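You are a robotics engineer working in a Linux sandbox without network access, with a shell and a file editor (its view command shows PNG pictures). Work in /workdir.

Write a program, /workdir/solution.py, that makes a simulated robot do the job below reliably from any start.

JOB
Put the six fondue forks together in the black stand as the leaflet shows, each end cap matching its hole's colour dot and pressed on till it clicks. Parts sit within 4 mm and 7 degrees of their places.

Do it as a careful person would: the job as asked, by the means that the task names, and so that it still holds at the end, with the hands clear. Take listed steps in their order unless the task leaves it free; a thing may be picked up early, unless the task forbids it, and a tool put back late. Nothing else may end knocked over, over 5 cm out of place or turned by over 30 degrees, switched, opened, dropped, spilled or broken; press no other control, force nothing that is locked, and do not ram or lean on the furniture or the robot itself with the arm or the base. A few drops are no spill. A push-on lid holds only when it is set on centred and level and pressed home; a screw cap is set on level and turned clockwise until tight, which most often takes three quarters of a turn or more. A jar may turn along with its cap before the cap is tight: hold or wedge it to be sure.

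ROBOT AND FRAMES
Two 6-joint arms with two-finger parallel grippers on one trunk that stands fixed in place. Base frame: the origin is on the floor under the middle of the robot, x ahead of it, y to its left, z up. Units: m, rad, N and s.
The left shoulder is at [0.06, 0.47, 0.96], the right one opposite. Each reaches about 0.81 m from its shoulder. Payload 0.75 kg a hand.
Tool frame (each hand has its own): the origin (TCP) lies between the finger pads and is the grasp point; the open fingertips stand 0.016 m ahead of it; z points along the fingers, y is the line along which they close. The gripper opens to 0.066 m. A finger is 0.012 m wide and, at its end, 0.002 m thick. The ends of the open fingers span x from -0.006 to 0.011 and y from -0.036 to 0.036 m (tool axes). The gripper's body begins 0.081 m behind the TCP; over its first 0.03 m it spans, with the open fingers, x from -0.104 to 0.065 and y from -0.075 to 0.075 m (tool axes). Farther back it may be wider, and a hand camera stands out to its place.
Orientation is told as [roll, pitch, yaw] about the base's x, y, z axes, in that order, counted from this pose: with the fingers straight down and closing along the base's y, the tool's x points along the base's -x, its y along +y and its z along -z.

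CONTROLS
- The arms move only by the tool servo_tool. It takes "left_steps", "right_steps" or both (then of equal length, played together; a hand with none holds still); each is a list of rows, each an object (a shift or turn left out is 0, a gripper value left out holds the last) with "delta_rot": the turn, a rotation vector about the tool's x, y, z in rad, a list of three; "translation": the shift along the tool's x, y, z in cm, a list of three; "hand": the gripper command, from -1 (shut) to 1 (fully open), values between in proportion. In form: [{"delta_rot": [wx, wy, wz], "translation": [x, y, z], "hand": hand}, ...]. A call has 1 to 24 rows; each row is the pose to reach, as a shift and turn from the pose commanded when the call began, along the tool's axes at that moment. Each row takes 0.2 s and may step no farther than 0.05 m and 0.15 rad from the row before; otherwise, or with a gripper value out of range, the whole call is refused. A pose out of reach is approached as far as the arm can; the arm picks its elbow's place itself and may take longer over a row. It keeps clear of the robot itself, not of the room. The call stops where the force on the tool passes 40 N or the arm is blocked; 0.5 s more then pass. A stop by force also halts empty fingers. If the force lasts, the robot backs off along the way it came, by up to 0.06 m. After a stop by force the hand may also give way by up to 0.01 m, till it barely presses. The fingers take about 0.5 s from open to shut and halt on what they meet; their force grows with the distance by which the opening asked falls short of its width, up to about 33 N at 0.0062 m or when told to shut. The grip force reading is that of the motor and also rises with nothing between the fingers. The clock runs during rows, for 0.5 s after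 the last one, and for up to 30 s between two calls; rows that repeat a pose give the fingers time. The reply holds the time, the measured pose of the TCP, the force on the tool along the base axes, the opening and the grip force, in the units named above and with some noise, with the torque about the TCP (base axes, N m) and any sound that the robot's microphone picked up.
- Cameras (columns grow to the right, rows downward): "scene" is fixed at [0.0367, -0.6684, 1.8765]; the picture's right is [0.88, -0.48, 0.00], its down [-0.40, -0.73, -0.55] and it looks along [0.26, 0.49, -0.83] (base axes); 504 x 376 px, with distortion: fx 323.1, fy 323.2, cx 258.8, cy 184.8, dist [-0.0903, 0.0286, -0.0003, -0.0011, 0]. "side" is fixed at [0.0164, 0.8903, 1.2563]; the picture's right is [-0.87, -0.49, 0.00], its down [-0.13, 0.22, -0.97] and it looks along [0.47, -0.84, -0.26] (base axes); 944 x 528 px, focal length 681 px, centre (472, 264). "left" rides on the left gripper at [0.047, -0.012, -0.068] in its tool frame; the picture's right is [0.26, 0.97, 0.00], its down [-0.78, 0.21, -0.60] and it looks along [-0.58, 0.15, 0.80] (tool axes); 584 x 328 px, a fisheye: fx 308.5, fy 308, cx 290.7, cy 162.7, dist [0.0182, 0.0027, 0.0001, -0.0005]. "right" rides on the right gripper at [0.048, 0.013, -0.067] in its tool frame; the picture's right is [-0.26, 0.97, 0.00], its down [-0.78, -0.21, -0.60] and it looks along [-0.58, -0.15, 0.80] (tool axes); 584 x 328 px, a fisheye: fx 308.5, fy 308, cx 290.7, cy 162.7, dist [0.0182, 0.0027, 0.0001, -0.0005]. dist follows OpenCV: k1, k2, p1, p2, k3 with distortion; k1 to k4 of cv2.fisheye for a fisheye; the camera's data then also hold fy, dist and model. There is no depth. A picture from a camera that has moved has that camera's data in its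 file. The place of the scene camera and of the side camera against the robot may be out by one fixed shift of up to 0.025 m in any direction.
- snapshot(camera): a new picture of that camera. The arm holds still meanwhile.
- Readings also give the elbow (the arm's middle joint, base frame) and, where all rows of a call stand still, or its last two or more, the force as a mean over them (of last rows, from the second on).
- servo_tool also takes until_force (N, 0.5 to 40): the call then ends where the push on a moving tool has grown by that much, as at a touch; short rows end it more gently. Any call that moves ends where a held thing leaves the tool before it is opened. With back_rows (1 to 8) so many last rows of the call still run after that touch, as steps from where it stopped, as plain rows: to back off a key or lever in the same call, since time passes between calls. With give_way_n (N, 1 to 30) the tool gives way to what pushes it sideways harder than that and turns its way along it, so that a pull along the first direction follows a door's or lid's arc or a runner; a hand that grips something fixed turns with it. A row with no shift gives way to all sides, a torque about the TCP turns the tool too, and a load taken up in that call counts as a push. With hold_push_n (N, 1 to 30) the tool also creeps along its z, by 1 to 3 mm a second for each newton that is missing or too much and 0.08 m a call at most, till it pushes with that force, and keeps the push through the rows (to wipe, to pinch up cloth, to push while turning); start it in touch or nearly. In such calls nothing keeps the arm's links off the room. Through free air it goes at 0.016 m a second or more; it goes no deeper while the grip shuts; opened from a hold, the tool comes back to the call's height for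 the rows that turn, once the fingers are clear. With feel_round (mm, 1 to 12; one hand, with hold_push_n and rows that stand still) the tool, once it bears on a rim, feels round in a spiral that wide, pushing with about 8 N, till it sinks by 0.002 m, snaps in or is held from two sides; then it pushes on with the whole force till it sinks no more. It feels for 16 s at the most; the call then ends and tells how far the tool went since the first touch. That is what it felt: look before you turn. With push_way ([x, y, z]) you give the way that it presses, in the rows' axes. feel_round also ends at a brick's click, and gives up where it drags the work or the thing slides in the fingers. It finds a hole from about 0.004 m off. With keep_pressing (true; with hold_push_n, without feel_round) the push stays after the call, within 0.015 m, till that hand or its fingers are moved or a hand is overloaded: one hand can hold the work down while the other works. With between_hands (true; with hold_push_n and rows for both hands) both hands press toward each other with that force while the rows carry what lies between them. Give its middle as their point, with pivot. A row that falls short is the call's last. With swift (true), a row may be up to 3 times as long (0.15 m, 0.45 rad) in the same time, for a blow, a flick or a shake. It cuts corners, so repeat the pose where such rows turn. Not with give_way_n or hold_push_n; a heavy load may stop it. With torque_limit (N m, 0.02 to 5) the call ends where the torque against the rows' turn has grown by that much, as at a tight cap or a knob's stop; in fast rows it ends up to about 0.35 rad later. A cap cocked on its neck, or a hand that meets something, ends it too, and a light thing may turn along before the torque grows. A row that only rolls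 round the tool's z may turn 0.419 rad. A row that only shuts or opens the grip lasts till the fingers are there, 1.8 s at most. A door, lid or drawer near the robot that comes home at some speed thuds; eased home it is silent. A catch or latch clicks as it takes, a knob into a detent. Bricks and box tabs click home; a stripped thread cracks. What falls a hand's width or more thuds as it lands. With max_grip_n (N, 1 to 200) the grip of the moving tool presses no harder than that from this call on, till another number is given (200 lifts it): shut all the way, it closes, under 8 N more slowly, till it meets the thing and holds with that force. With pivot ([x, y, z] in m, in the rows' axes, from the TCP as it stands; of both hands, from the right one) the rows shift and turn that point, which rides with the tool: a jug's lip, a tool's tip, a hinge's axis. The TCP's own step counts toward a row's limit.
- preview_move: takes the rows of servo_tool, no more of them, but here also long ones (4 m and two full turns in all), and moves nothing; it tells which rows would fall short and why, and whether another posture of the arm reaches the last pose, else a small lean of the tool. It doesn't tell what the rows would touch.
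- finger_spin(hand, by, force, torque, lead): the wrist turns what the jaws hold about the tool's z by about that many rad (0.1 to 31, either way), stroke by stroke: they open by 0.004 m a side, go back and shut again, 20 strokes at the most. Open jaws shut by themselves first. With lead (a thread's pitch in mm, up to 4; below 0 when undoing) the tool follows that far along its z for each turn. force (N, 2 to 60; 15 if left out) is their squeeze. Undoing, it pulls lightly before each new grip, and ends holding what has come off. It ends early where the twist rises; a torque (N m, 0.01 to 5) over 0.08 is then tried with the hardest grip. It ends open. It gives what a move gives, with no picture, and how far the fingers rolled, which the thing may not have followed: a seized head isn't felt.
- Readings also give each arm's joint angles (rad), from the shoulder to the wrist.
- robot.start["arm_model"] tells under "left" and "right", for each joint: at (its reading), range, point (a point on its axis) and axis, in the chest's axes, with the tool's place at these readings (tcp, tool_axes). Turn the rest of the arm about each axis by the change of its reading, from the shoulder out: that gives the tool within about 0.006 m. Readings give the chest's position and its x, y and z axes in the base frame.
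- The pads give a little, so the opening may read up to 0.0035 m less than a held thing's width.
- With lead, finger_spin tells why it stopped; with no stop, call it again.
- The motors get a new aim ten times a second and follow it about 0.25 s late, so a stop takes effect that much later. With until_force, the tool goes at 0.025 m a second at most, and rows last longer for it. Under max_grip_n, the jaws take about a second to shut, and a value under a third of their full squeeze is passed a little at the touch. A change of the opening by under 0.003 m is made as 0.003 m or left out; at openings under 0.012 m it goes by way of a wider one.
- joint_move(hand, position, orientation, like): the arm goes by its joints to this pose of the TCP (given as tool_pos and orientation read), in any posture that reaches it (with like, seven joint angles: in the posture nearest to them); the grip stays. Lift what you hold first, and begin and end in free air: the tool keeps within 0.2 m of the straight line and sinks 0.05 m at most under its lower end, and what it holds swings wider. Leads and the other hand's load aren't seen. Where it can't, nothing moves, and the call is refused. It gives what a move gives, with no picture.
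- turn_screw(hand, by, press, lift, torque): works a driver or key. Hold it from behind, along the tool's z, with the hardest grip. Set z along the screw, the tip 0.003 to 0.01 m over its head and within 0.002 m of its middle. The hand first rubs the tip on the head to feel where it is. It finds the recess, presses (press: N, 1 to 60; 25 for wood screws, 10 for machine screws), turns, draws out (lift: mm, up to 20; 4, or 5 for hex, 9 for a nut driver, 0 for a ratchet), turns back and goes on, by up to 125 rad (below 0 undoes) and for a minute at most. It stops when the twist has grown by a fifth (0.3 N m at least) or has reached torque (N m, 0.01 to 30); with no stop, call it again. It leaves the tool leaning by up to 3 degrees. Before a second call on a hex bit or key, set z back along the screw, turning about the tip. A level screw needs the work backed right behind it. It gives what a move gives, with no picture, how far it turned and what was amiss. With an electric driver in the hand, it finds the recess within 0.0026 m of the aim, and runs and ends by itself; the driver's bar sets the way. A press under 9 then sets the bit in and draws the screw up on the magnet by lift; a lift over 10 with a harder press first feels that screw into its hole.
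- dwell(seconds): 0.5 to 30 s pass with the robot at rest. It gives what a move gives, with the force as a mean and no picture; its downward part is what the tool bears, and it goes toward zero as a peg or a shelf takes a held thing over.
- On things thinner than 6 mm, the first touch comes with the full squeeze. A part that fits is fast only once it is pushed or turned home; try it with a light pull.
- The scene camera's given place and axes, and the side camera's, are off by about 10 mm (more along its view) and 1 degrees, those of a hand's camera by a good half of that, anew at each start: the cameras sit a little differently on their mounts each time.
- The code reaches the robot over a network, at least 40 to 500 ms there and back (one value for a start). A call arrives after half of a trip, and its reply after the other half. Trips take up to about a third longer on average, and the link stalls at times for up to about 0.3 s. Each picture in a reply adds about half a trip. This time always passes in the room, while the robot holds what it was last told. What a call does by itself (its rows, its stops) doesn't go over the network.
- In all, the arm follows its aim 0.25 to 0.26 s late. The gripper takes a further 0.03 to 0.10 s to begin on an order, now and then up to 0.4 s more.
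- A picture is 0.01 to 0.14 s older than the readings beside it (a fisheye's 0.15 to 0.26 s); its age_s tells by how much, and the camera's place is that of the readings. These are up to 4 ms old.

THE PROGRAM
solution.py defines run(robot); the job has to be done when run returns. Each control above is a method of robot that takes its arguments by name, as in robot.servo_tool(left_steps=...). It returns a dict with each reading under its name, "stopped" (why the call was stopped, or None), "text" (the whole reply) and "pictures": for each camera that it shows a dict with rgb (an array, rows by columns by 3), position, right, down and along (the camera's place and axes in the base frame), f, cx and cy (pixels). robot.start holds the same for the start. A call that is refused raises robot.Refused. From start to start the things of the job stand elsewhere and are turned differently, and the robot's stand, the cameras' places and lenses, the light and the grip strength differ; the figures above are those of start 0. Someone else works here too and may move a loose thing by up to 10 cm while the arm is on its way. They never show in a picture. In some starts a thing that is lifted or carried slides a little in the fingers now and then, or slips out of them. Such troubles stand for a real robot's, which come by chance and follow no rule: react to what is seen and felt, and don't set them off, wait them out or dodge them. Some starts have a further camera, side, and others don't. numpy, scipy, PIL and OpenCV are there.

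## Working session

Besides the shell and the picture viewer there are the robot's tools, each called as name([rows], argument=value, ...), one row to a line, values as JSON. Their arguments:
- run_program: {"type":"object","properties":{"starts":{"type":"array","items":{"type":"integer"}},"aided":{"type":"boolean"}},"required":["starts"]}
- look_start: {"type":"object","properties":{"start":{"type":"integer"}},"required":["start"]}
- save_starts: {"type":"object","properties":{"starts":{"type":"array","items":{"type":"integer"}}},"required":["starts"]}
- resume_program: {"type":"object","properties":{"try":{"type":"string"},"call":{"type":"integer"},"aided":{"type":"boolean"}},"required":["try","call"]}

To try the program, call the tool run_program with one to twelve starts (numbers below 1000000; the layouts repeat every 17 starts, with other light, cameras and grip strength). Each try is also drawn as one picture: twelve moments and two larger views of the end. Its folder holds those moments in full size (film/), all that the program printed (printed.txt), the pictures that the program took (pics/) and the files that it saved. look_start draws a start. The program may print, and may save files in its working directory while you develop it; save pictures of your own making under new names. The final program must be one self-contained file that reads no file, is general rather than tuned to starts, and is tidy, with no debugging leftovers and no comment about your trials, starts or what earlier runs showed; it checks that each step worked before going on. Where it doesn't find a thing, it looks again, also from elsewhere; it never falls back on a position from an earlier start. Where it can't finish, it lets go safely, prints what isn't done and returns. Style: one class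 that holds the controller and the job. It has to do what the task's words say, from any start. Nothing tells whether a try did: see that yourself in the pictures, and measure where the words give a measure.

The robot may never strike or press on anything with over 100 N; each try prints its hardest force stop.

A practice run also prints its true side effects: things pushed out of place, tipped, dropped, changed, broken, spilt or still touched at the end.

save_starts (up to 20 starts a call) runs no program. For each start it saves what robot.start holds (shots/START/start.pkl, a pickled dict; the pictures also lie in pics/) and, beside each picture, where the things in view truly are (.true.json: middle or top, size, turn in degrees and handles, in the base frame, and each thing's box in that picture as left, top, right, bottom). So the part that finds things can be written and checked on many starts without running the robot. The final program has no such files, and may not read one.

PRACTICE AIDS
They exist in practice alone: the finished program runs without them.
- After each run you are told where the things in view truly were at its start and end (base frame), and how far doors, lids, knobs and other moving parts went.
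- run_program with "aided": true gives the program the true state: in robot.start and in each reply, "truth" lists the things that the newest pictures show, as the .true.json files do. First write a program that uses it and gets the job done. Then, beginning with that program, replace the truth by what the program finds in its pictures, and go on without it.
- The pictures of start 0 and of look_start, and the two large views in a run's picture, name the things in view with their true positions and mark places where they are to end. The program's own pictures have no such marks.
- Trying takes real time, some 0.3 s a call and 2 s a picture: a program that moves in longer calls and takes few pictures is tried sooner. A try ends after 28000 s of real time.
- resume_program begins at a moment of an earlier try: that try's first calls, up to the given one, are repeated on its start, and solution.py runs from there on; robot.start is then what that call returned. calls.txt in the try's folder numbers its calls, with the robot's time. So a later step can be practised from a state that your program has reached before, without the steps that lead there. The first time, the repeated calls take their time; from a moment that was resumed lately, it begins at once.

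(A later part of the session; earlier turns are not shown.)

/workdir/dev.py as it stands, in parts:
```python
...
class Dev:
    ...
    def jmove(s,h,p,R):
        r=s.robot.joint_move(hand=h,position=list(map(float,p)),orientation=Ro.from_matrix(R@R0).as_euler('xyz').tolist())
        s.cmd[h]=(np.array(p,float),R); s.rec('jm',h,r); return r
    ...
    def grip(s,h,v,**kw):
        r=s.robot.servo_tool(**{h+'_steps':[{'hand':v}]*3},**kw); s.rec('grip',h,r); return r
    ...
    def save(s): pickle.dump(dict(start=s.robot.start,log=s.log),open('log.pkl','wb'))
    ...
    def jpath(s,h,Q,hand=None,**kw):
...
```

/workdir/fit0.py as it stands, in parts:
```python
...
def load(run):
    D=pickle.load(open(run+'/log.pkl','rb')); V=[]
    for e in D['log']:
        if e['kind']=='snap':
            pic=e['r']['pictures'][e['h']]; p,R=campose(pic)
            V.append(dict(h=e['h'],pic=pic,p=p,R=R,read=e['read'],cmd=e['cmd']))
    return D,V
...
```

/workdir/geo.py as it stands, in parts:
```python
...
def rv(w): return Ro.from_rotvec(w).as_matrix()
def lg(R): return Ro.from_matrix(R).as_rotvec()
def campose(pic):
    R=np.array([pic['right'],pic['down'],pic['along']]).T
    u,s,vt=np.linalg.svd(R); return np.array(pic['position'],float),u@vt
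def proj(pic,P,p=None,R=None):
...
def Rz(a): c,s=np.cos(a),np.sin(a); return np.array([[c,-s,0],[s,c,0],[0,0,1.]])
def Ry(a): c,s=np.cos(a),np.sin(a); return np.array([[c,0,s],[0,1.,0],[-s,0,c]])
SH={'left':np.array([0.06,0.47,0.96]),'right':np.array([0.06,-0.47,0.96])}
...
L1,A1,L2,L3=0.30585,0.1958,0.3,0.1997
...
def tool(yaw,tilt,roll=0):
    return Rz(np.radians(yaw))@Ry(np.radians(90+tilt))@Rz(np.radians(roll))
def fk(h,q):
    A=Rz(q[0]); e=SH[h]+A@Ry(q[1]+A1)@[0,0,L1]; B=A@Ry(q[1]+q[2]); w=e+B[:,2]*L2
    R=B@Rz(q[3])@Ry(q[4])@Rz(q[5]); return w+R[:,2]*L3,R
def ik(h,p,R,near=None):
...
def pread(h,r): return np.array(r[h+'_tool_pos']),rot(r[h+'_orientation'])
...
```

View /workdir/v/m.png

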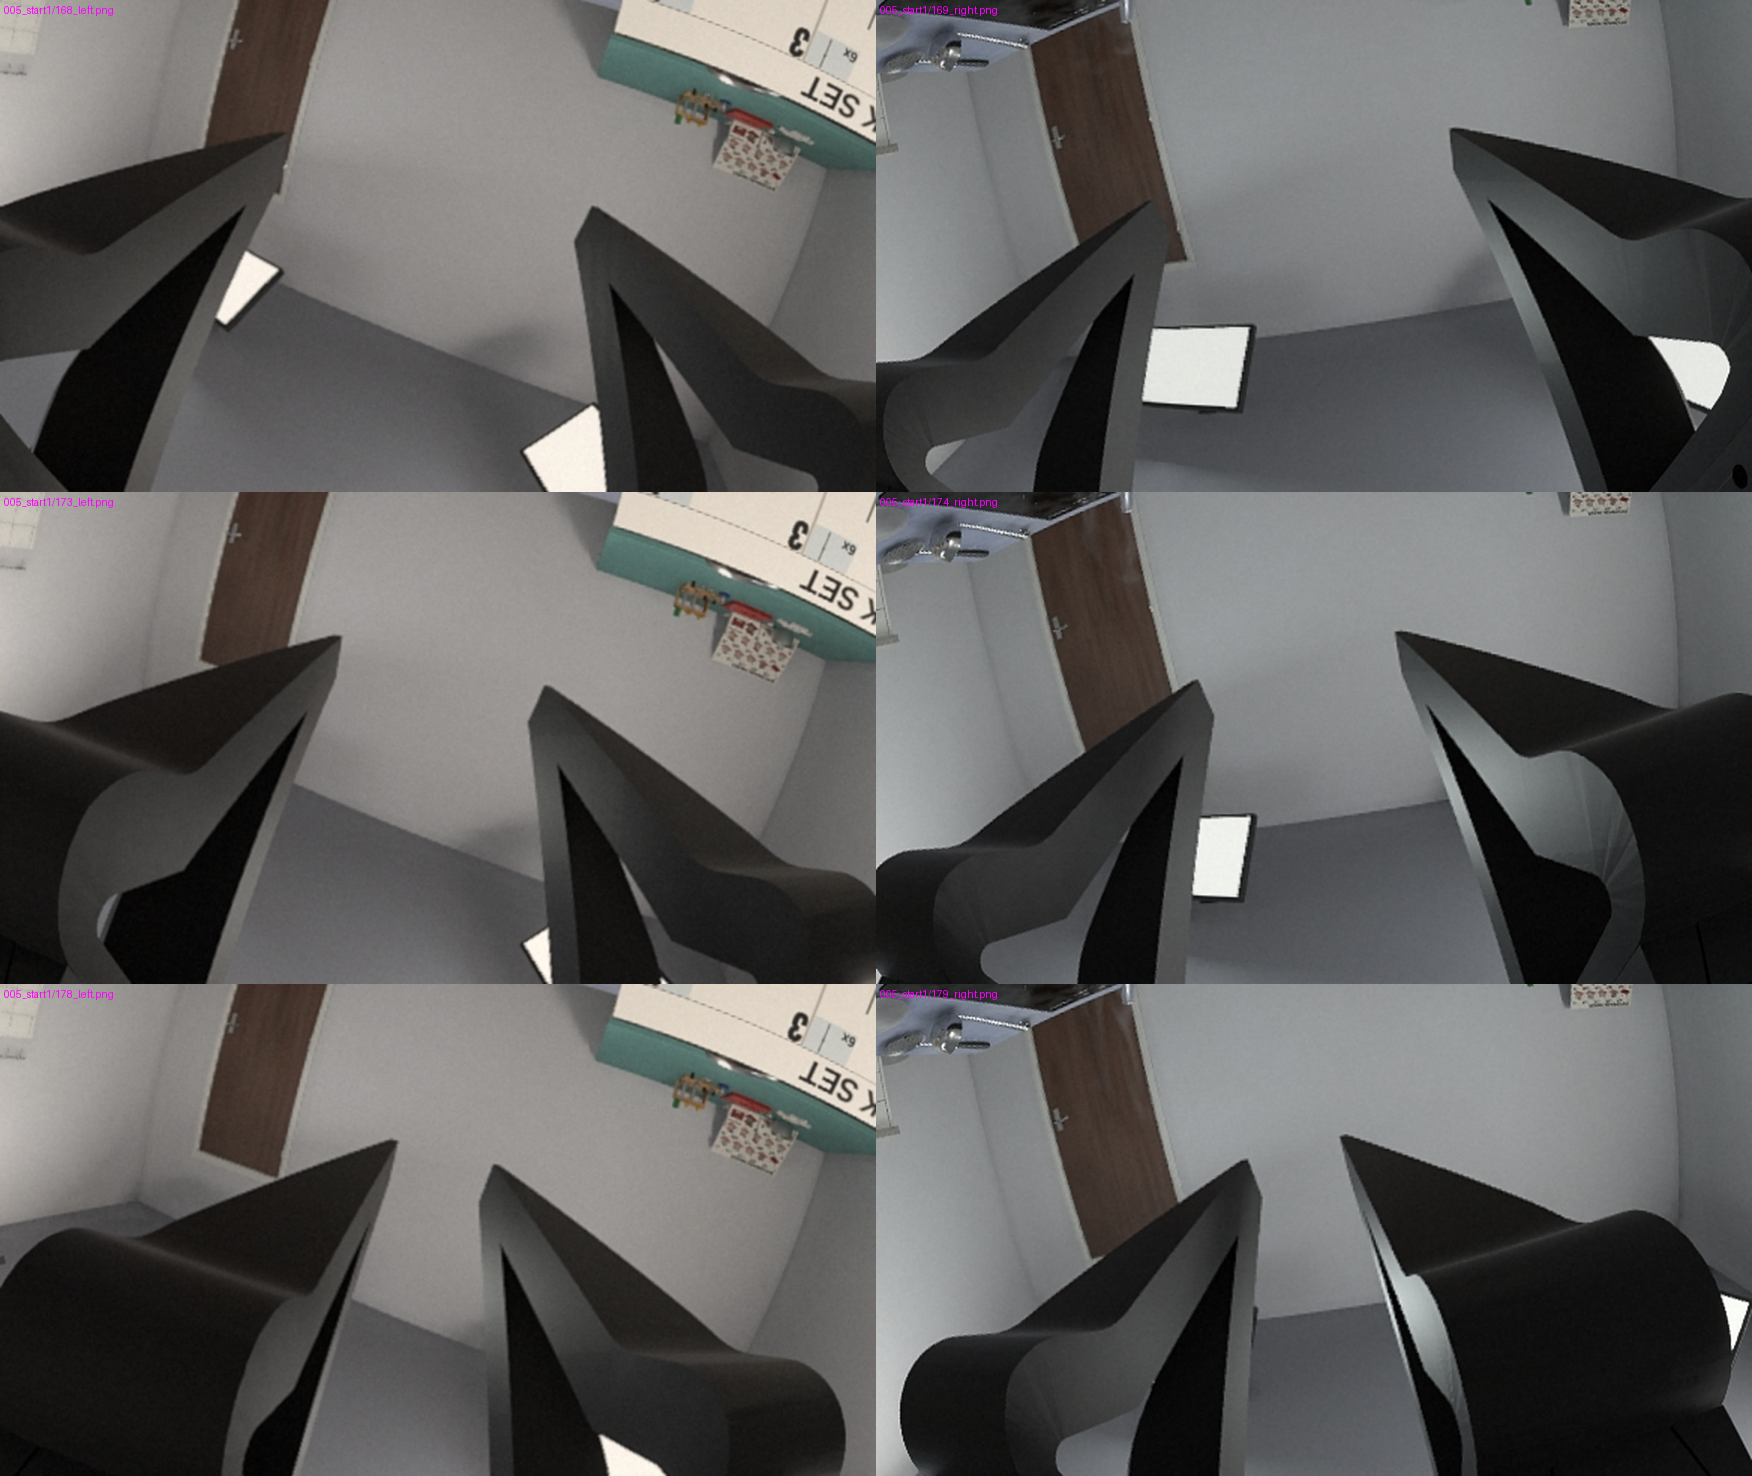

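```bash
cd /workdir; cat > t8.py <<'E'
from geo import *
ims=[]
for f in ('169_right','174_right','179_right'):
    im=cv2.imread(f'runs/005_start1/pics/{f}.png'); im=(255*np.clip(im/150.,0,1)**.6).astype(np.uint8)
    x0,x1,y0,y1=120,460,70,230; s=5
    c=cv2.resize(im[y0:y1,x0:x1],None,fx=s,fy=s,interpolation=cv2.INTER_CUBIC)
    for x in range(x0,x1,20): cv2.putText(c,str(x),(int((x-x0+.5)*s),12),0,.4,(0,0,255)); cv2.line(c,(int((x-x0+.5)*s),0),(int((x-x0+.5)*s),20),(0,0,255))
    for y in range(80,y1,20): cv2.putText(c,str(y),(0,int((y-y0+.5)*s)),0,.4,(0,0,255)); cv2.line(c,(0,int((y-y0+.5)*s)),(20,int((y-y0+.5)*s)),(0,0,255))
    ims.append(c)
cv2.imwrite('v/m.png',np.vstack([ims[0],ims[2]]))
E
python3 t8.py
```

```text
(no output)
```

View /workdir/v/m.png

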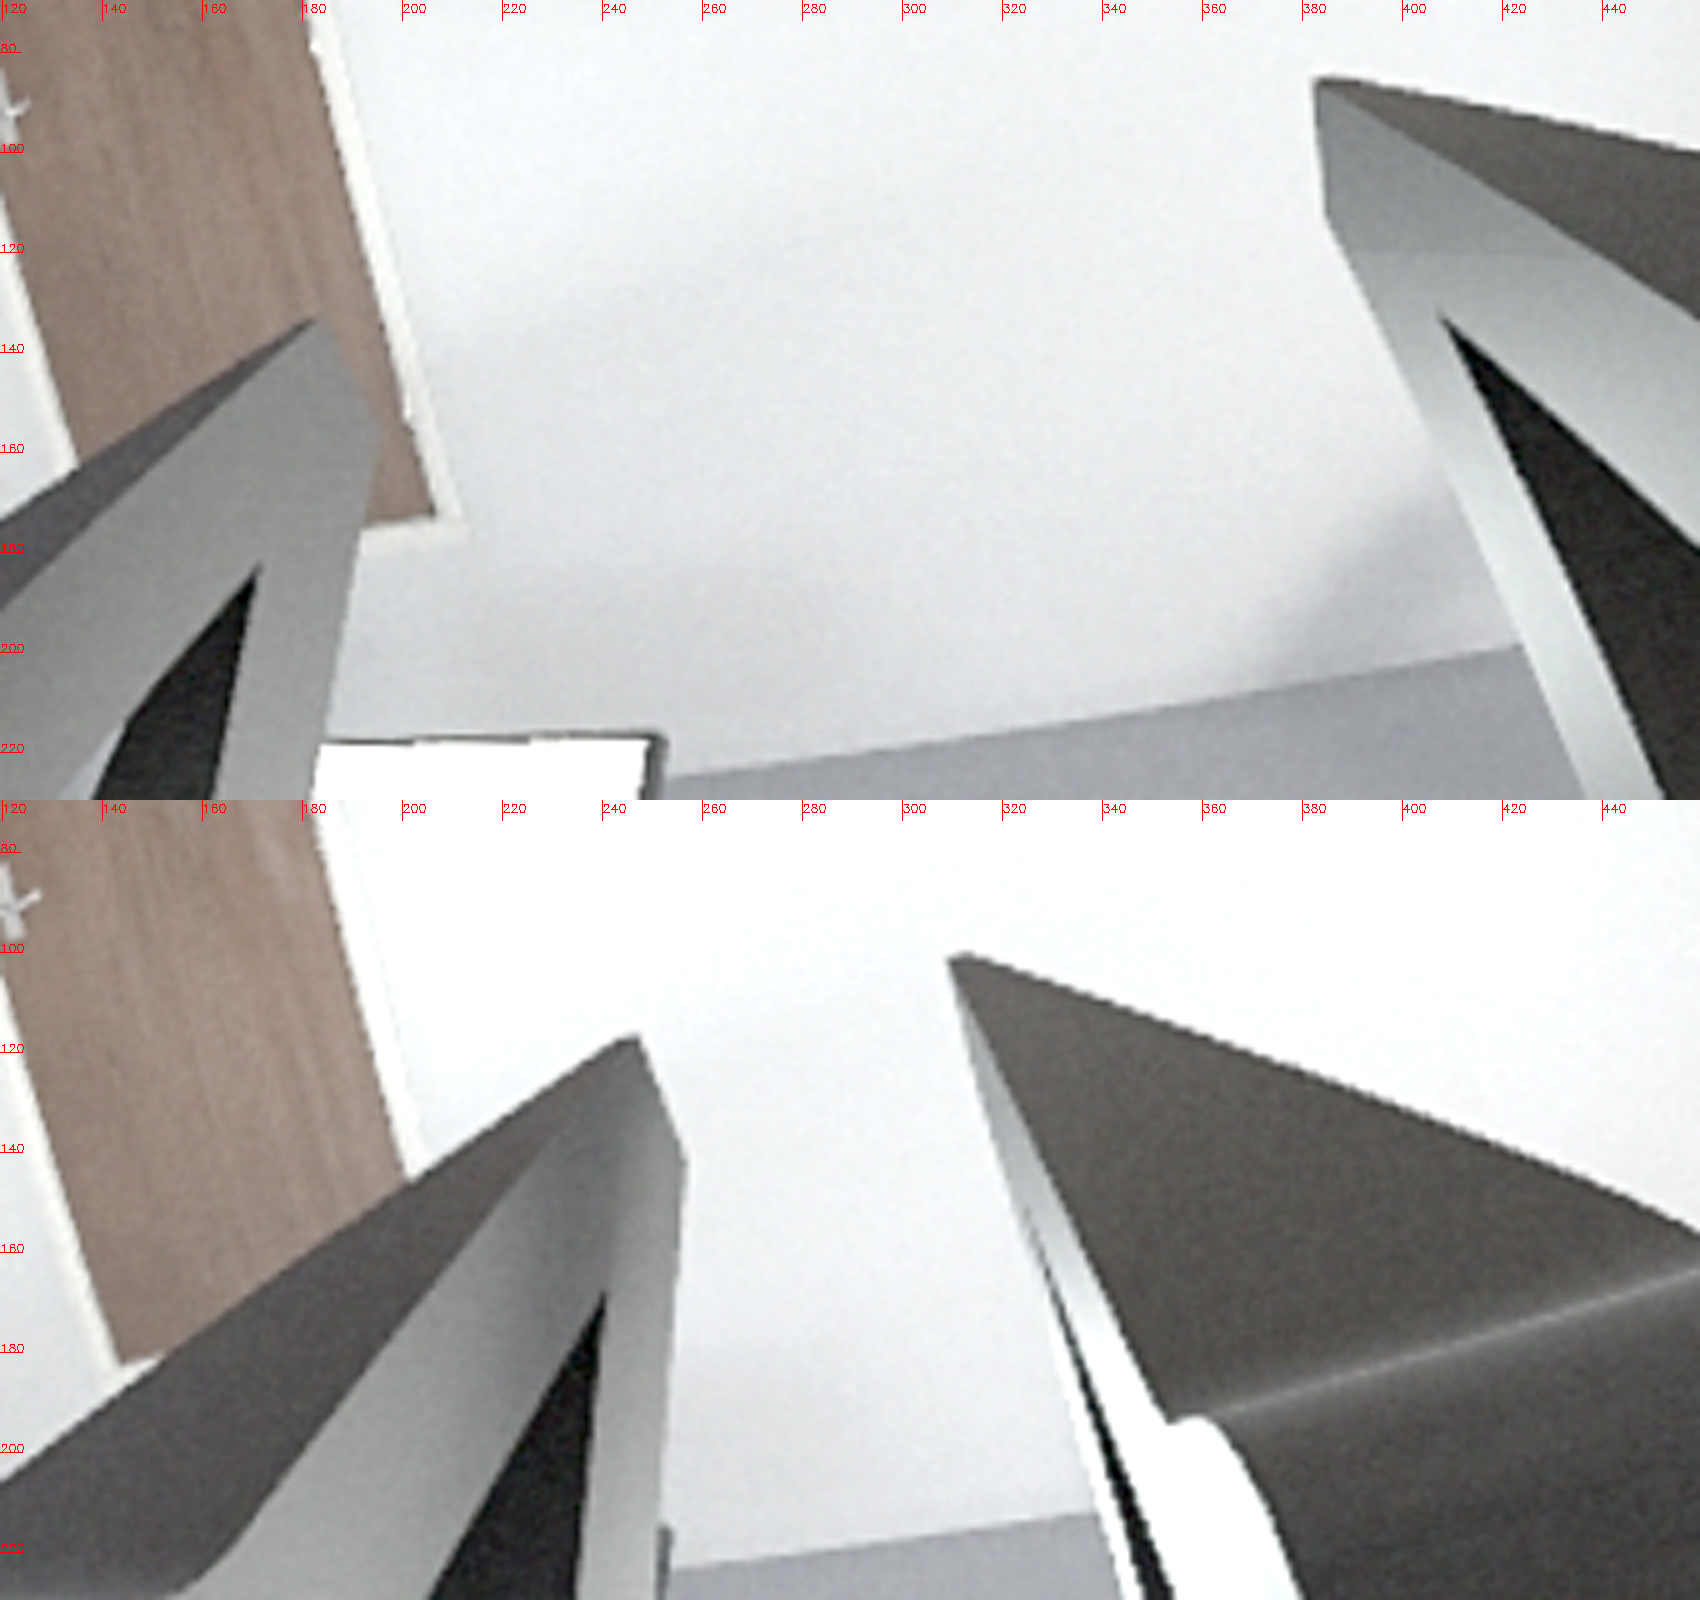

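```bash
cd /workdir; cat > t9.py <<'E'
from fit0 import *
np.set_printoptions(precision=2,suppress=True,linewidth=190)
D,V=load('runs/005_start1'); V=[v for v in V if v['h']=='right']
def mount(v):
    p,R=pread(v['h'],v['read']); cp,cR=campose(v['pic']); return R.T@(cp-p),R.T@cR
p,R=mount(V[0]); print(p*1000,R,lg(R)); W=[v['read']['right_gripper_width'] for v in V]; print(W)
obs={'A':[(0,-1,183.5,133),(0,1,382,85),(2,-1,247.5,116.5),(2,1,308.8,101.5)],'B':[(0,-1,195.5,156),(0,1,384.5,113),(2,-1,257,142)],'W':[(0,-1,171.5,182),(0,1,407,132),(2,-1,240.5,168)],
 'N':[(2,1,353,195),(0,1,(1640-876)/1.5,240/1.5),(0,-1,(988-876)/1.5,358/1.5),(2,-1,(1112-876)/1.5,(1325-984)/1.5)],
 'NO':[(0,1,(1718-876)/1.5,203/1.5),(2,1,(1585-876)/1.5,(1222-984)/1.5),(2,-1,(1030-876)/1.5,(1322-984)/1.5),(0,-1,(915-876)/1.5,360/1.5)],
 'WB':[(0,1,(1646-876)/1.5,335/1.5),(0,-1,(1008-876)/1.5,428/1.5),(2,-1,(1122-876)/1.5,(1412-984)/1.5)]}
K=list(obs)
def res(x):
    o=[]
    for j,k in enumerate(K):
        X=x[6+3*j:9+3*j]
        for i,s,u,v in obs[k]: o+=list((proj(V[0]['pic'],[X[0],s*(W[i]/2+X[1]),X[2]],p+x[:3],rv(x[3:6])@R)-[u,v])*(1 if j<3 else .3))
    return np.r_[o,x[:3]/.005,x[3:6]/.015,(x[8]-.016)/.0002,(x[11]-.016)/.0002,(x[6]+x[9]-.005)/.002]
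r=least_squares(res,np.zeros(6+3*len(K)),x_scale=.001); print(r.fun); print(r.x[:6]*1000)
for j,k in enumerate(K): print(k,r.x[6+3*j:9+3*j]*1000)
for h in SH:
    for run in ('1','5','12'):
        D,V=load('runs/005_start'+run); v=[v for v in V if v['h']==h][0]; p,R=mount(v); print(h,p*1000,lg(R),v['pic']['f'],v['pic']['cx'],v['pic']['dist'])
E
python3 t9.py
```

```text
[ 46.66  12.65 -68.6 ] [[-0.26 -0.78 -0.58]
 [ 0.97 -0.2  -0.15]
 [ 0.   -0.6   0.8 ]] [-0.45 -0.58  1.76]
[0.0661, 0.0431, 0.0199]
[-0.09 -0.21 -0.26  0.95 -0.45 -0.46  0.06 -0.16 -0.14 -0.1   0.07  0.72 -0.12 -0.61 -0.06  0.37  0.49  0.13  0.45 -0.67  0.82 -0.35 -2.24  0.12 -1.58  0.5  -0.18  0.45  2.21 -0.59 -1.45
 -0.08 -1.95  1.14  3.55 -0.83  0.79 -0.52 -0.38  0.43  1.26 -0.13  0.27  0.33 -0.37 -0.48  0.01 -0.39  0.    0.01 -0.05]
[ 1.37  1.64 -1.86 -7.14  0.22 -5.87]
A [ 7.41  0.08 16.  ]
B [-2.52 -0.02 16.  ]
W [ 0.83  2.05 -1.84]
N [ 17.95   6.13 -39.02]
NO [ 15.55  25.88 -34.12]
WB [  6.09  10.05 -42.26]
left [ 47.16 -13.67 -67.73] [-0.54 -0.42  1.26] 308.5 290.7 [ 0.02  0.    0.   -0.  ]
left [ 47.13 -13.74 -67.82] [-0.54 -0.42  1.27] 308.5 290.7 [ 0.02  0.    0.   -0.  ]
left [ 47.4  -13.63 -68.05] [-0.54 -0.42  1.26] 308.5 290.7 [ 0.02  0.    0.   -0.  ]
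right [ 46.66  12.65 -68.6 ] [-0.45 -0.58  1.76] 308.5 290.7 [ 0.02  0.    0.   -0.  ]
right [ 46.9   12.77 -68.83] [-0.45 -0.58  1.76] 308.5 290.7 [ 0.02  0.    0.   -0.  ]
right [ 46.89  12.96 -68.91] [-0.45 -0.58  1.76] 308.5 290.7 [ 0.02  0.    0.   -0.  ]
```

```bash
cd /workdir; ls shots/*/pics/*side.png | tr '\n' ' '; python3 - <<'E'
from geo import *
ims=[]
for k in range(17):
    S=pickle.load(open(f'shots/{k}/start.pkl','rb')); pic=S['pictures']['scene']
    g=np.stack(np.meshgrid(np.arange(.9,.1,-.002),np.arange(.7,-.7,-.002),indexing='ij'),-1); P=np.concatenate([g,np.full(g.shape[:2]+(1,),.9)],-1)
    u=proj(pic,P).astype(np.float32); im=cv2.remap(pic['rgb'],u[...,0],u[...,1],cv2.INTER_CUBIC); im=cv2.resize(im,None,fx=.66,fy=.66,interpolation=cv2.INTER_AREA)
    cv2.putText(im,str(k),(4,16),0,.6,(255,0,255),2); ims.append(im)
ims+=[ims[0]*0]*3
cv2.imwrite('v/m.png',np.vstack([np.hstack(ims[i:i+4]) for i in range(0,20,4)])[...,::-1])
E
```

```text
shots/0/pics/000_side.png shots/1/pics/000_side.png shots/10/pics/000_side.png shots/11/pics/000_side.png shots/12/pics/000_side.png shots/13/pics/000_side.png shots/14/pics/000_side.png shots/15/pics/000_side.png shots/16/pics/000_side.png shots/2/pics/000_side.png shots/3/pics/000_side.png shots/4/pics/000_side.png shots/5/pics/000_side.png shots/6/pics/000_side.png shots/7/pics/000_side.png shots/8/pics/000_side.png shots/9/pics/000_side.png 
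```

View /workdir/v/m.png

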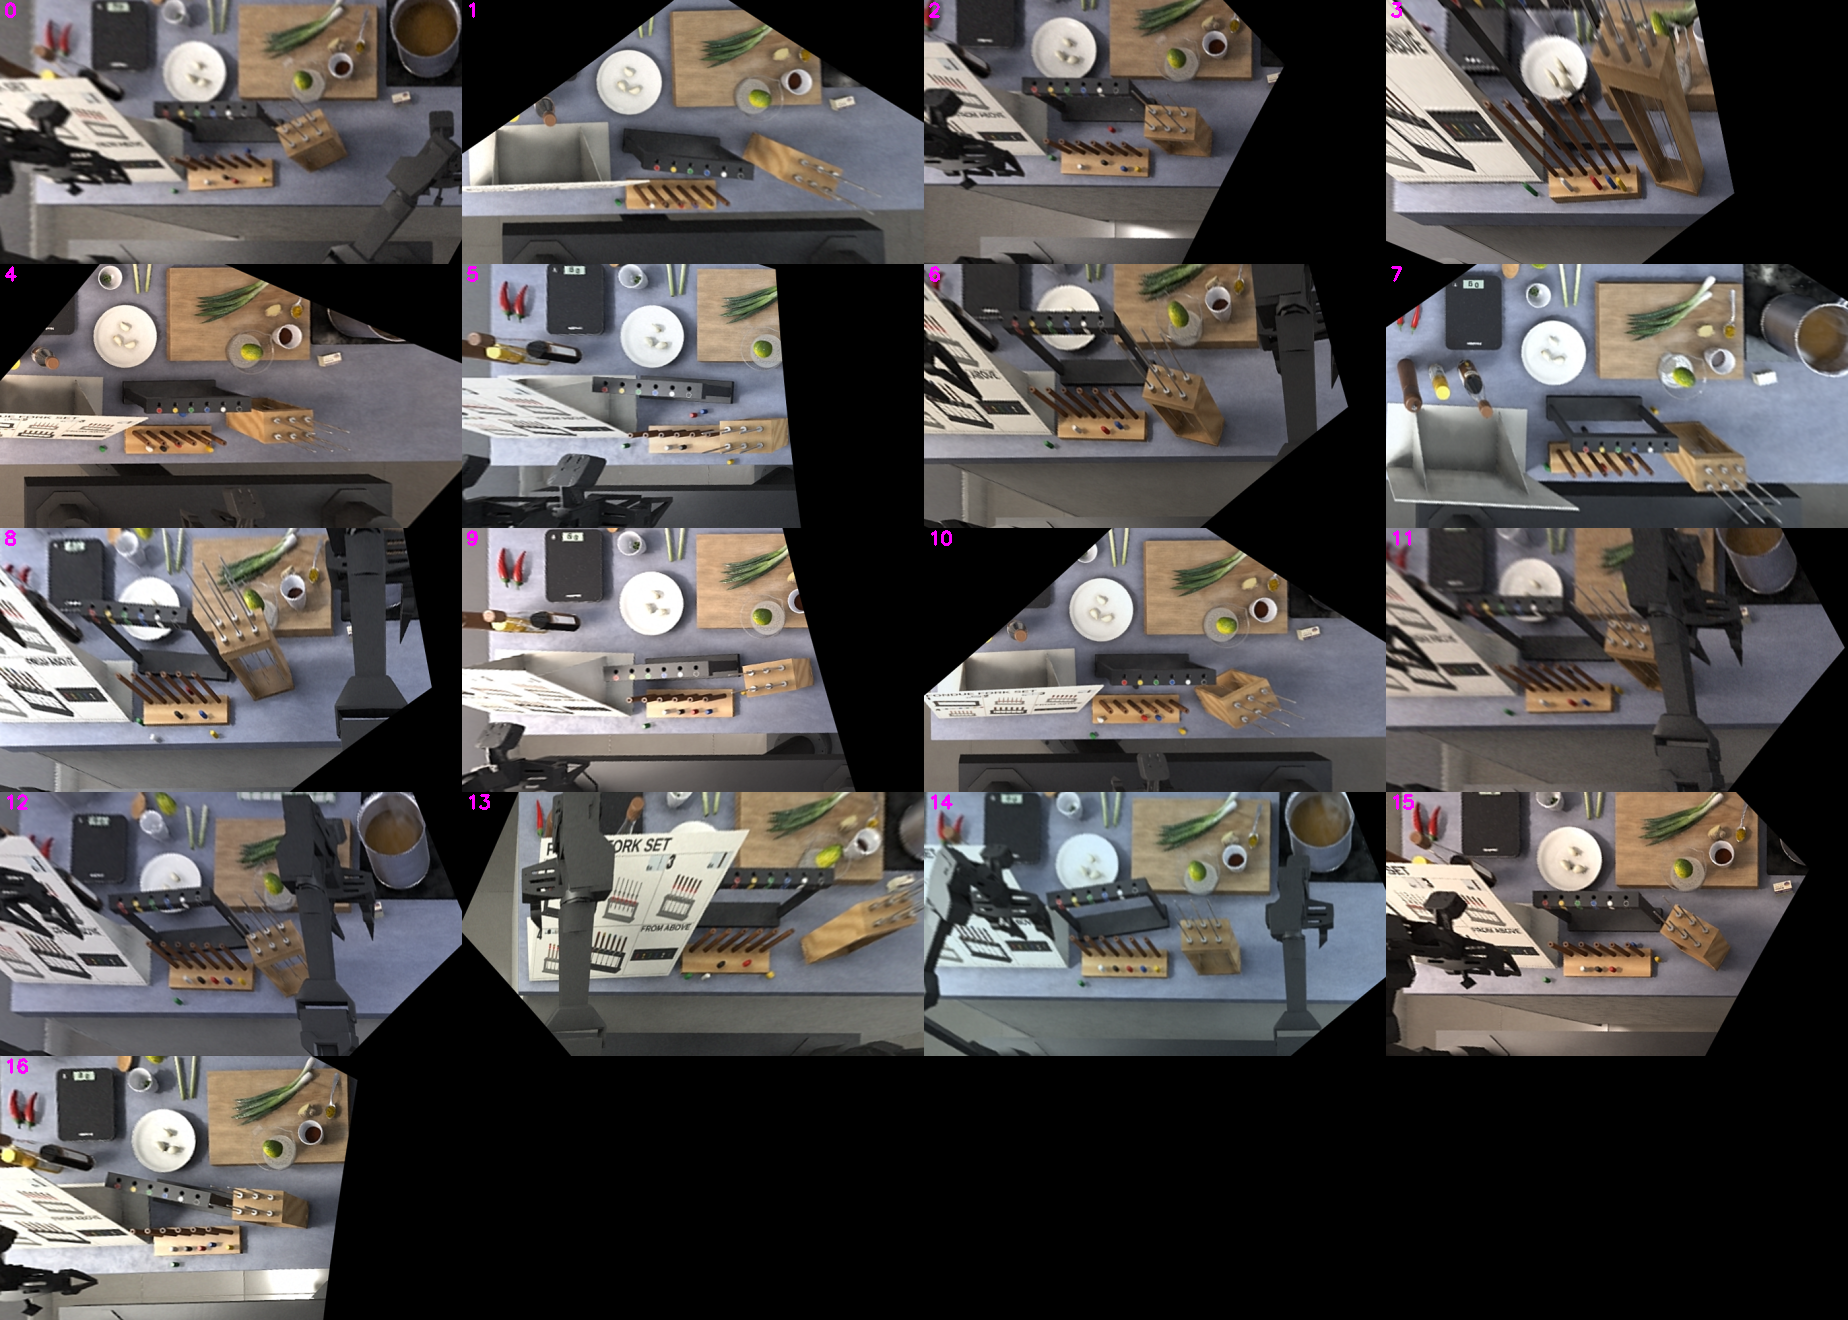

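```bash
cd /workdir; cat > t7.py <<'E'
from geo import *
np.set_printoptions(precision=2,suppress=True,linewidth=190)
def jac(h,q):
    A=Rz(q[0]); e=SH[h]+A@Ry(q[1]+A1)@[0,0,L1]; B=A@Ry(q[1]+q[2]); w=e+B[:,2]*L2; C=B@Rz(q[3]); R=C@Ry(q[4])@Rz(q[5]); p=w+R[:,2]*L3
    ax=[A[:,2],A[:,1],A[:,1],B[:,2],C[:,1],R[:,2]]; o=[SH[h],SH[h],e,w,w,w]
    return np.array([np.r_[np.cross(a,p-b),a] for a,b in zip(ax,o)]).T
for run in ('1','5','12'):
    D=pickle.load(open(f'runs/005_start{run}/log.pkl','rb'))
    for h in SH:
        E=[e for e in D['log'] if e['kind']=='jp' and e['h']==h][1:61]
        qc=np.array([e['qc'] for e in E]); qr=np.array([ik(h,*pread(h,e['r']),e['qc']) for e in E])
        tau=np.array([jac(h,q).T@np.r_[e['r'].get(h+'_mean force',e['r'][h+'_wrist_force']),e['r'][h+'_torque']] for q,e in zip(qr,E)])
        d=qc-qr; print(run,h,' | '.join('%.0f %.2f r%.2f'%(*np.polyfit(d[24:,j],tau[24:,j],1),np.corrcoef(d[24:,j],tau[24:,j])[0,1]) for j in range(6)))
E
python3 t7.py; python3 -c "
import pickle;S=pickle.load(open('/workdir/shots/0/start.pkl','rb'));print(S.keys());print({k:v for k,v in S['pictures']['left'].items() if k!='rgb'})"
```

```text
1 left -40 -0.06 r-0.59 | -90 -1.12 r-0.91 | -163 -1.76 r-0.81 | -7 -0.00 r-0.58 | -72 -0.52 r-0.77 | 0 -0.02 r0.06
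1 right -51 -0.10 r-0.63 | -86 -1.15 r-0.88 | -132 -1.34 r-0.84 | -9 0.04 r-0.28 | -63 -0.13 r-0.54 | -6 -0.02 r-0.52
5 left -41 -0.03 r-0.71 | -105 -1.20 r-0.89 | -145 -1.52 r-0.89 | -7 -0.02 r-0.47 | -75 -0.50 r-0.67 | -3 -0.01 r-0.33
5 right -44 -0.10 r-0.55 | -88 -1.25 r-0.87 | -131 -1.47 r-0.89 | 5 -0.02 r0.12 | -71 -0.16 r-0.54 | -1 -0.01 r-0.11
12 left -40 -0.04 r-0.71 | -87 -1.04 r-0.85 | -157 -1.68 r-0.87 | -4 -0.01 r-0.35 | -78 -0.52 r-0.61 | -1 -0.02 r-0.28
12 right -52 -0.04 r-0.78 | -87 -1.13 r-0.93 | -122 -1.16 r-0.85 | -2 0.00 r-0.08 | -48 -0.10 r-0.44 | -4 -0.01 r-0.40
dict_keys(['stopped', 'text', 'time_s', 'left_tool_pos', 'left_orientation', 'left_wrist_force', 'left_torque', 'left_gripper_width', 'left_gripper_force', 'left_joint angles', 'left_elbow', 'right_tool_pos', 'right_orientation', 'right_wrist_force', 'right_torque', 'right_gripper_width', 'right_gripper_force', 'right_joint angles', 'right_elbow', 'chest position', 'chest axes', 'pictures', 'arm_model'])
{'position': array([0.2233, 0.0937, 1.2319]), 'right': array([-0.2537,  0.9671,  0.0206]), 'down': array([0.782 , 0.1926, 0.5929]), 'along': array([ 0.5693,  0.1665, -0.8051]), 'f': 308.5, 'cx': 290.7, 'cy': 162.7, 'fy': 308.0, 'dist': array([ 0.0182,  0.0027,  0.0001, -0.0005]), 'model': 'fisheye', 'age_s': 0.239}
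```

```bash
cd /workdir; cat > solution.py <<'E'
import sys; sys.path.insert(0,'/workdir')
from dev import *
def run(robot):
    d=Dev(robot); h='right'
    T=([0.55,-0.15,1.33],tool(20,20)); d.jmove(h,[.4,-.4,1.33],tool(20,40)); q0=ik(h,[.4,-.4,1.33],tool(20,40)); q1=ik(h,*T)
    d.jpath(h,[q0+(q1-q0)*min(1,t/14) for t in range(1,18)]); q=q1.copy()
    for i in range(5): d.jpath(h,[q]*2)
    for j in (0,1,2,4):
        for i in range(12):
            q[j]+=0.001*np.sign(q1-q0)[j]; d.jpath(h,[q]*2)
    for i in range(10):
        q[1]+=0.003; d.jpath(h,[q]*2)
    p,R=fk(h,q)
    for i in range(20):
        p=p-[0,0,.001]; q=ik(h,p,R); d.jpath(h,[q]*2)
    d.grip(h,-1); R=tool(-35,50); p=np.array([.47,-.52,1.0]); d.jmove(h,p,R)
    for i in range(26):
        p=p-[0,0,.008]; d.jpath(h,[ik(h,p,R)]*3)
    for i in range(10):
        p=p+[0,0,.02]; d.jpath(h,[ik(h,p,R)]*3)
    d.save()
E
python3 -c "
from geo import *
print(ik('right',[0.55,-0.15,1.33],tool(20,20)),ik('right',[.47,-.52,.9],tool(-35,50)),ik('right',[.47,-.52,.79],tool(-35,50)))"
```

```text
[ 0.68417371  0.37657416  0.54571755 -0.36506437  1.04640513  0.30762169] [ 0.07734898  0.08013447  2.22622272 -1.04879126  0.4904234   1.55510508] [ 0.07734898  0.40613773  2.27770475 -1.82671205  0.43566849  2.41392299]
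```

run_program(starts=[1])

```text
start 1: the program ran to its end; ended at 133 s after 123 calls; force stops 4, the hardest at 59 N; side effects: none; picture: runs/006_start1/film.png
truly, at the start (base frame, m): fork stand middle [0.485, 0.093, 0.97], turned -97.0 degrees; fork stem middle [0.449, -0.153, 1.023], turned -114.0 degrees; fork handle middle [0.366, 0.203, 0.953], turned -91.0 degrees; fork stem middle [0.487, -0.169, 1.023], turned -114.0 degrees; fork handle middle [0.365, 0.161, 0.953], turned -91.0 degrees; fork stem middle [0.433, -0.189, 1.023], turned -114.0 degrees; fork handle middle [0.364, 0.119, 0.953], turned -91.0 degrees; fork stem middle [0.471, -0.206, 1.023], turned -114.0 degrees; fork handle middle [0.363, 0.077, 0.953], turned -91.0 degrees; fork stem middle [0.417, -0.226, 1.023], turned -114.0 degrees; fork handle middle [0.362, 0.035, 0.953], turned -91.0 degrees; fork stem middle [0.455, -0.243, 1.023], turned -114.0 degrees; fork handle middle [0.361, -0.007, 0.953], turned -91.0 degrees; end cap middle [0.317, 0.078, 0.92], turned -91.0 degrees; end cap middle [0.315, -0.006, 0.92], turned -91.0 degrees; end cap middle [0.319, 0.254, 0.908], turned 29.0 degrees
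truly, at the end (base frame, m): fork stand middle [0.485, 0.093, 0.97], turned -97.0 degrees; fork stem middle [0.449, -0.153, 1.023], turned -114.0 degrees; fork handle middle [0.366, 0.203, 0.953], turned -91.0 degrees; fork stem middle [0.487, -0.169, 1.023], turned -114.0 degrees; fork handle middle [0.365, 0.161, 0.953], turned -91.0 degrees; fork stem middle [0.433, -0.189, 1.023], turned -114.0 degrees; fork handle middle [0.364, 0.119, 0.953], turned -91.0 degrees; fork stem middle [0.471, -0.206, 1.023], turned -114.0 degrees; fork handle middle [0.363, 0.077, 0.953], turned -91.0 degrees; fork stem middle [0.417, -0.226, 1.023], turned -114.0 degrees; fork handle middle [0.362, 0.035, 0.953], turned -91.0 degrees; fork stem middle [0.455, -0.243, 1.023], turned -114.0 degrees; fork handle middle [0.361, -0.007, 0.953], turned -91.0 degrees; end cap middle [0.317, 0.078, 0.92], turned -91.0 degrees; end cap middle [0.315, -0.006, 0.92], turned -91.0 degrees; end cap middle [0.319, 0.254, 0.908], turned 29.0 degrees
STOP stopped in row 2 (right hand): the force on the tool passed its limit at 59 N (the readings are from after the stop); the commanded pose is now the measured one
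STOP stopped in row 3 (right hand): the force on the tool passed its limit at 41 N (the readings are from after the stop); the commanded pose is now the measured one
STOP stopped in row 3 (right hand): the force on the tool passed its limit at 41 N (the readings are from after the stop); the commanded pose is now the measured one
STOP stopped in row 3 (right hand): the force on the tool passed its limit at 40 N (the readings are from after the stop); the commanded pose is now the measured one
```

```bash
cd /workdir; cat > t7.py <<'E'
from geo import *
np.set_printoptions(precision=1,suppress=True,linewidth=190)
def jac(h,q):
    A=Rz(q[0]); e=SH[h]+A@Ry(q[1]+A1)@[0,0,L1]; B=A@Ry(q[1]+q[2]); w=e+B[:,2]*L2; C=B@Rz(q[3]); R=C@Ry(q[4])@Rz(q[5]); p=w+R[:,2]*L3
    ax=[A[:,2],A[:,1],A[:,1],B[:,2],C[:,1],R[:,2]]; o=[SH[h],SH[h],e,w,w,w]
    return np.array([np.r_[np.cross(a,p-b),a] for a,b in zip(ax,o)]).T
h='right'; D=pickle.load(open('runs/006_start1/log.pkl','rb')); E=[e for e in D['log'] if e['kind']=='jp']
q0=ik(h,*pread(h,E[0]['r'])); p0=pread(h,E[0]['r'])[0]
for i,e in enumerate(E[:104]):
    p,R=pread(h,e['r']); q=ik(h,p,R)
    if i<84: print(i,((e['qc']-E[0]['qc'])*1000).round().astype(int),((q-q0)*1000).round().astype(int),(p-p0)*1000)
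    elif i>92:
        F=np.array(e['r'][h+'_mean force']); print(i,p*1000,((e['qc']-q)*1000).round(),F,jac(h,q).T@np.r_[F,e['r'][h+'_torque']])
E
python3 t7.py
```

```text
0 [0 0 0 0 0 0] [0 0 0 0 0 0] [0. 0. 0.]
1 [0 0 0 0 0 0] [0 0 0 0 0 0] [0. 0. 0.]
2 [0 0 0 0 0 0] [0 0 0 0 0 0] [0. 0. 0.]
3 [0 0 0 0 0 0] [0 0 0 0 0 0] [0. 0. 0.]
4 [0 0 0 0 0 0] [0 0 0 0 0 0] [0. 0. 0.]
5 [0 0 0 0 0 0] [0 0 0 0 0 0] [0. 0. 0.]
6 [1 0 0 0 0 0] [ 0 -2  4 -2 -4  2] [ 0.2 -0.3  0.2]
7 [2 0 0 0 0 0] [ 0 -2  4 -2 -4  2] [ 0.2 -0.3  0.2]
8 [3 0 0 0 0 0] [  0   4  -1   0 -11   3] [1.5 1.4 0.3]
9 [4 0 0 0 0 0] [  0   4  -2   0 -10   3] [1.5 1.5 0.3]
10 [5 0 0 0 0 0] [  0   4  -1   0 -10   3] [1.4 1.4 0.1]
11 [6 0 0 0 0 0] [ 1  4 -2  0 -9  3] [0.9 1.9 0.3]
12 [7 0 0 0 0 0] [ 3  4 -3 -3 -9  4] [0.3 2.6 0.6]
13 [8 0 0 0 0 0] [ 4  5 -5 -3 -7  3] [0.3 2.7 0.7]
14 [9 0 0 0 0 0] [ 6  5 -4 -3 -7  2] [-0.4  3.6  0.5]
15 [10  0  0  0  0  0] [ 6  5 -4 -3 -7  2] [-0.4  3.6  0.5]
16 [11  0  0  0  0  0] [  9   1   3  -7 -11   4] [-1.3  4.6  0.6]
17 [12  0  0  0  0  0] [ 9  4 -3  4 -4  5] [-2.5  6.2 -0.1]
18 [12  1  0  0  0  0] [10  7 -8  2 -2  6] [-2.2  6.4 -0.2]
19 [12  2  0  0  0  0] [10  5 -6  3 -8  6] [-2.   6.7  0.4]
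20 [12  3  0  0  0  0] [10  6 -6  2 -9  6] [-2.   6.8  0.9]
21 [12  4  0  0  0  0] [10  6 -6  2 -9  6] [-2.   6.8  0.9]
22 [12  5  0  0  0  0] [  9   5  -4   4 -13   4] [-1.5  7.1  0.5]
23 [12  6  0  0  0  0] [  9   5  -4   4 -13   4] [-1.5  7.1  0.5]
24 [12  7  0  0  0  0] [  8   7   4   5 -10   4] [-0.4  7.6 -4.3]
25 [12  8  0  0  0  0] [ 9 10  1  2 -9  6] [-0.1  7.9 -4.6]
26 [12  9  0  0  0  0] [ 9 10  1  2 -9  6] [-0.1  7.9 -4.6]
27 [12 10  0  0  0  0] [  9  11   1   2 -11   6] [ 0.5  8.3 -5.3]
28 [12 11  0  0  0  0] [  9  11   1   2 -11   6] [ 0.5  8.3 -5.3]
29 [12 12  0  0  0  0] [  9  11   4   1 -13   8] [ 0.6  8.6 -5.8]
30 [12 12 -1  0  0  0] [  9  11   4   1 -13   8] [ 0.6  8.6 -5.8]
31 [12 12 -2  0  0  0] [  9  11   4   1 -13   8] [ 0.6  8.6 -5.8]
32 [12 12 -3  0  0  0] [ 9 16 -8  4 -9  6] [ 1.1  8.8 -4.8]
33 [12 12 -4  0  0  0] [ 9 16 -8  4 -9  6] [ 1.1  8.8 -4.8]
34 [12 12 -5  0  0  0] [ 9 15 -8  4 -7  7] [ 0.6  8.2 -4.1]
35 [12 12 -6  0  0  0] [ 9 15 -8  4 -7  7] [ 0.6  8.2 -4.1]
36 [12 12 -7  0  0  0] [  9  27 -35   6   7   2] [ 0.7  8.7 -2.6]
37 [12 12 -8  0  0  0] [  9  27 -35   6   7   2] [ 0.7  8.7 -2.6]
38 [12 12 -9  0  0  0] [  9  27 -35   6   7   2] [ 0.7  8.7 -2.6]
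39 [ 12  12 -10   0   0   0] [ 10  31 -28  -3  -6   1] [ 3.7 10.1 -5.7]
40 [ 12  12 -11   0   0   0] [ 10  32 -29  -4  -5   1] [ 3.8 10.  -5.7]
41 [ 12  12 -12   0   0   0] [ 10  26 -20  -6  -7   5] [ 3.3  9.1 -5.8]
42 [ 12  12 -12   0  -1   0] [ 10  26 -20  -6  -7   5] [ 3.3  9.1 -5.8]
43 [ 12  12 -12   0  -2   0] [ 10  26 -20  -6  -7   5] [ 3.3  9.1 -5.8]
44 [ 12  12 -12   0  -3   0] [ 10  26 -20  -6  -7   5] [ 3.3  9.1 -5.8]
45 [ 12  12 -12   0  -4   0] [  9  27 -38  -2   2   2] [1.5 7.4 0. ]
46 [ 12  12 -12   0  -5   0] [  9  27 -38  -2   2   2] [1.5 7.4 0. ]
47 [ 12  12 -12   0  -6   0] [  9  33 -48  -1  -3   0] [2.4 8.9 1. ]
48 [ 12  12 -12   0  -7   0] [ 10  32 -38  -3  -9   2] [ 3.3  9.8 -1.4]
49 [ 12  12 -12   0  -8   0] [ 10  32 -38  -3  -9   2] [ 3.3  9.8 -1.4]
50 [ 12  12 -12   0  -9   0] [  9  30 -39  -1  -5   2] [ 2.3  8.8 -0.2]
51 [ 12  12 -12   0 -10   0] [ 10  33 -51   0   0   3] [1.8 8.8 1.7]
52 [ 12  12 -12   0 -11   0] [ 10  33 -51   0   0   3] [1.8 8.8 1.7]
53 [ 12  12 -12   0 -12   0] [ 10  33 -51   0   0   3] [1.8 8.8 1.7]
54 [ 12  15 -12   0 -12   0] [ 11  41 -60  -1   2   4] [ 2.8 10.2  0.7]
55 [ 12  18 -12   0 -12   0] [ 10  42 -50   0  -9   3] [ 4.4 12.  -2.4]
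56 [ 12  21 -12   0 -12   0] [ 11  42 -38   4 -15   4] [ 5.4 14.2 -6.9]
57 [ 12  24 -12   0 -12   0] [ 11  45 -45   4  -6   3] [ 5.  13.4 -6.7]
58 [ 12  27 -12   0 -12   0] [ 10  47 -46   2  -7   2] [ 6.1 13.5 -7.7]
59 [ 12  30 -12   0 -12   0] [ 10  47 -43  -2 -15   2] [ 6.9 14.  -7.6]
60 [ 12  33 -12   0 -12   0] [ 10  60 -62   3   1   1] [  7.7  14.8 -10.1]
61 [ 12  36 -12   0 -12   0] [ 11  65 -57   3  -4   1] [  9.3  17.  -14. ]
62 [ 12  39 -12   0 -12   0] [ 10  64 -39   6 -13  -1] [ 10.9  18.6 -19.4]
63 [ 12  42 -12   0 -12   0] [ 10  67 -56   7   0  -2] [ 10.   17.  -16.7]
64 [ 12  36   2  -2 -20   3] [ 10  79 -61   8   2  -5] [ 12.3  19.5 -22.2]
65 [ 12  31  15  -3 -27   7] [ 11  75 -36   1 -12   0] [ 14.2  20.8 -27.7]
66 [ 12  26  27  -5 -34  10] [ 11  77 -38   1 -12   0] [ 14.4  21.  -27.9]
67 [ 12  21  40  -7 -41  13] [ 12  75 -25  -3 -19   6] [ 15.2  21.7 -30.6]
68 [ 12  16  52  -8 -47  16] [ 10  68 -11  -1 -27   6] [ 15.   21.2 -31. ]
69 [ 12  12  63 -10 -54  19] [ 11  68  -6  -6 -31  11] [ 15.6  21.9 -32.5]
70 [ 12   8  74 -12 -60  22] [ 11  56  16  -5 -40  13] [ 14.4  21.2 -32.6]
71 [ 12   3  85 -13 -67  25] [ 10  54  25  -4 -48  13] [ 14.9  21.7 -34. ]
72 [ 12  -1  96 -15 -73  28] [ 11  49  34  -7 -52  16] [ 14.5  21.4 -34.3]
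73 [ 12  -5 106 -17 -79  31] [ 10  42  52  -9 -62  20] [ 14.6  21.2 -35.8]
74 [ 12  -8 116 -18 -85  34] [ 10  33  70  -9 -71  23] [ 13.9  21.1 -36.7]
75 [ 12 -12 126 -20 -90  37] [ 11  33  73 -12 -73  27] [ 14.3  21.2 -37.5]
76 [ 12 -16 136 -22 -96  40] [ 11  25  94 -16 -85  34] [ 14.2  20.9 -39.3]
77 [  12  -19  145  -23 -102   42] [ 11  20 111 -19 -95  39] [ 14.4  21.2 -41.4]
78 [  12  -22  155  -25 -107   45] [ 11  17 117 -20 -99  41] [ 14.3  21.2 -42. ]
79 [  12  -26  164  -27 -112   48] [ 11  18 116 -20 -99  41] [ 14.5  21.4 -42.2]
80 [  12  -29  173  -28 -118   51] [  11   17  123  -22 -104   44] [ 14.7  21.7 -43.3]
81 [  12  -32  182  -30 -123   53] [  11    7  142  -24 -113   48] [ 14.   21.1 -44.3]
82 [  12  -35  190  -31 -128   56] [  11    7  142  -24 -113   48] [ 14.   21.1 -44.3]
83 [  12  -38  199  -33 -133   59] [  11    7  144  -23 -117   47] [ 14.2  21.5 -44.3]
93 [ 469.9 -519.5  918. ] [-1. -6.  3. -9. -4.  9.] [0.5 0.1 2.3] [ 0.1 -0.9 -0.9 -0.2 -0.1 -0. ]
94 [ 469.6 -519.5  917.3] [ -4.  13.   3. -13. -13.  16.] [-5.9  2.5 12.8] [ 0.7 -4.7 -2.1 -0.3  0.3 -0. ]
95 [ 470.8 -519.6  916.5] [ -6.  29.   5.  -8. -17.  15.] [-14.4   3.5  21.9] [ 0.6 -7.9 -2.2 -0.4  1.3 -0.1]
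96 [ 471.9 -519.8  915.9] [ -9.  45.   5.   1. -24.   8.] [-22.3   5.   30.4] [  0.8 -10.9  -2.2  -0.4   2.   -0.1]Traceback (most recent call last):
  File "/workdir/t7.py", line 13, in <module>
    F=np.array(e['r'][h+'_mean force']); print(i,p*1000,((e['qc']-q)*1000).round(),F,jac(h,q).T@np.r_[F,e['r'][h+'_torque']])
               ~~~~~~^^^^^^^^^^^^^^^^^
KeyError: 'right_mean force'
```

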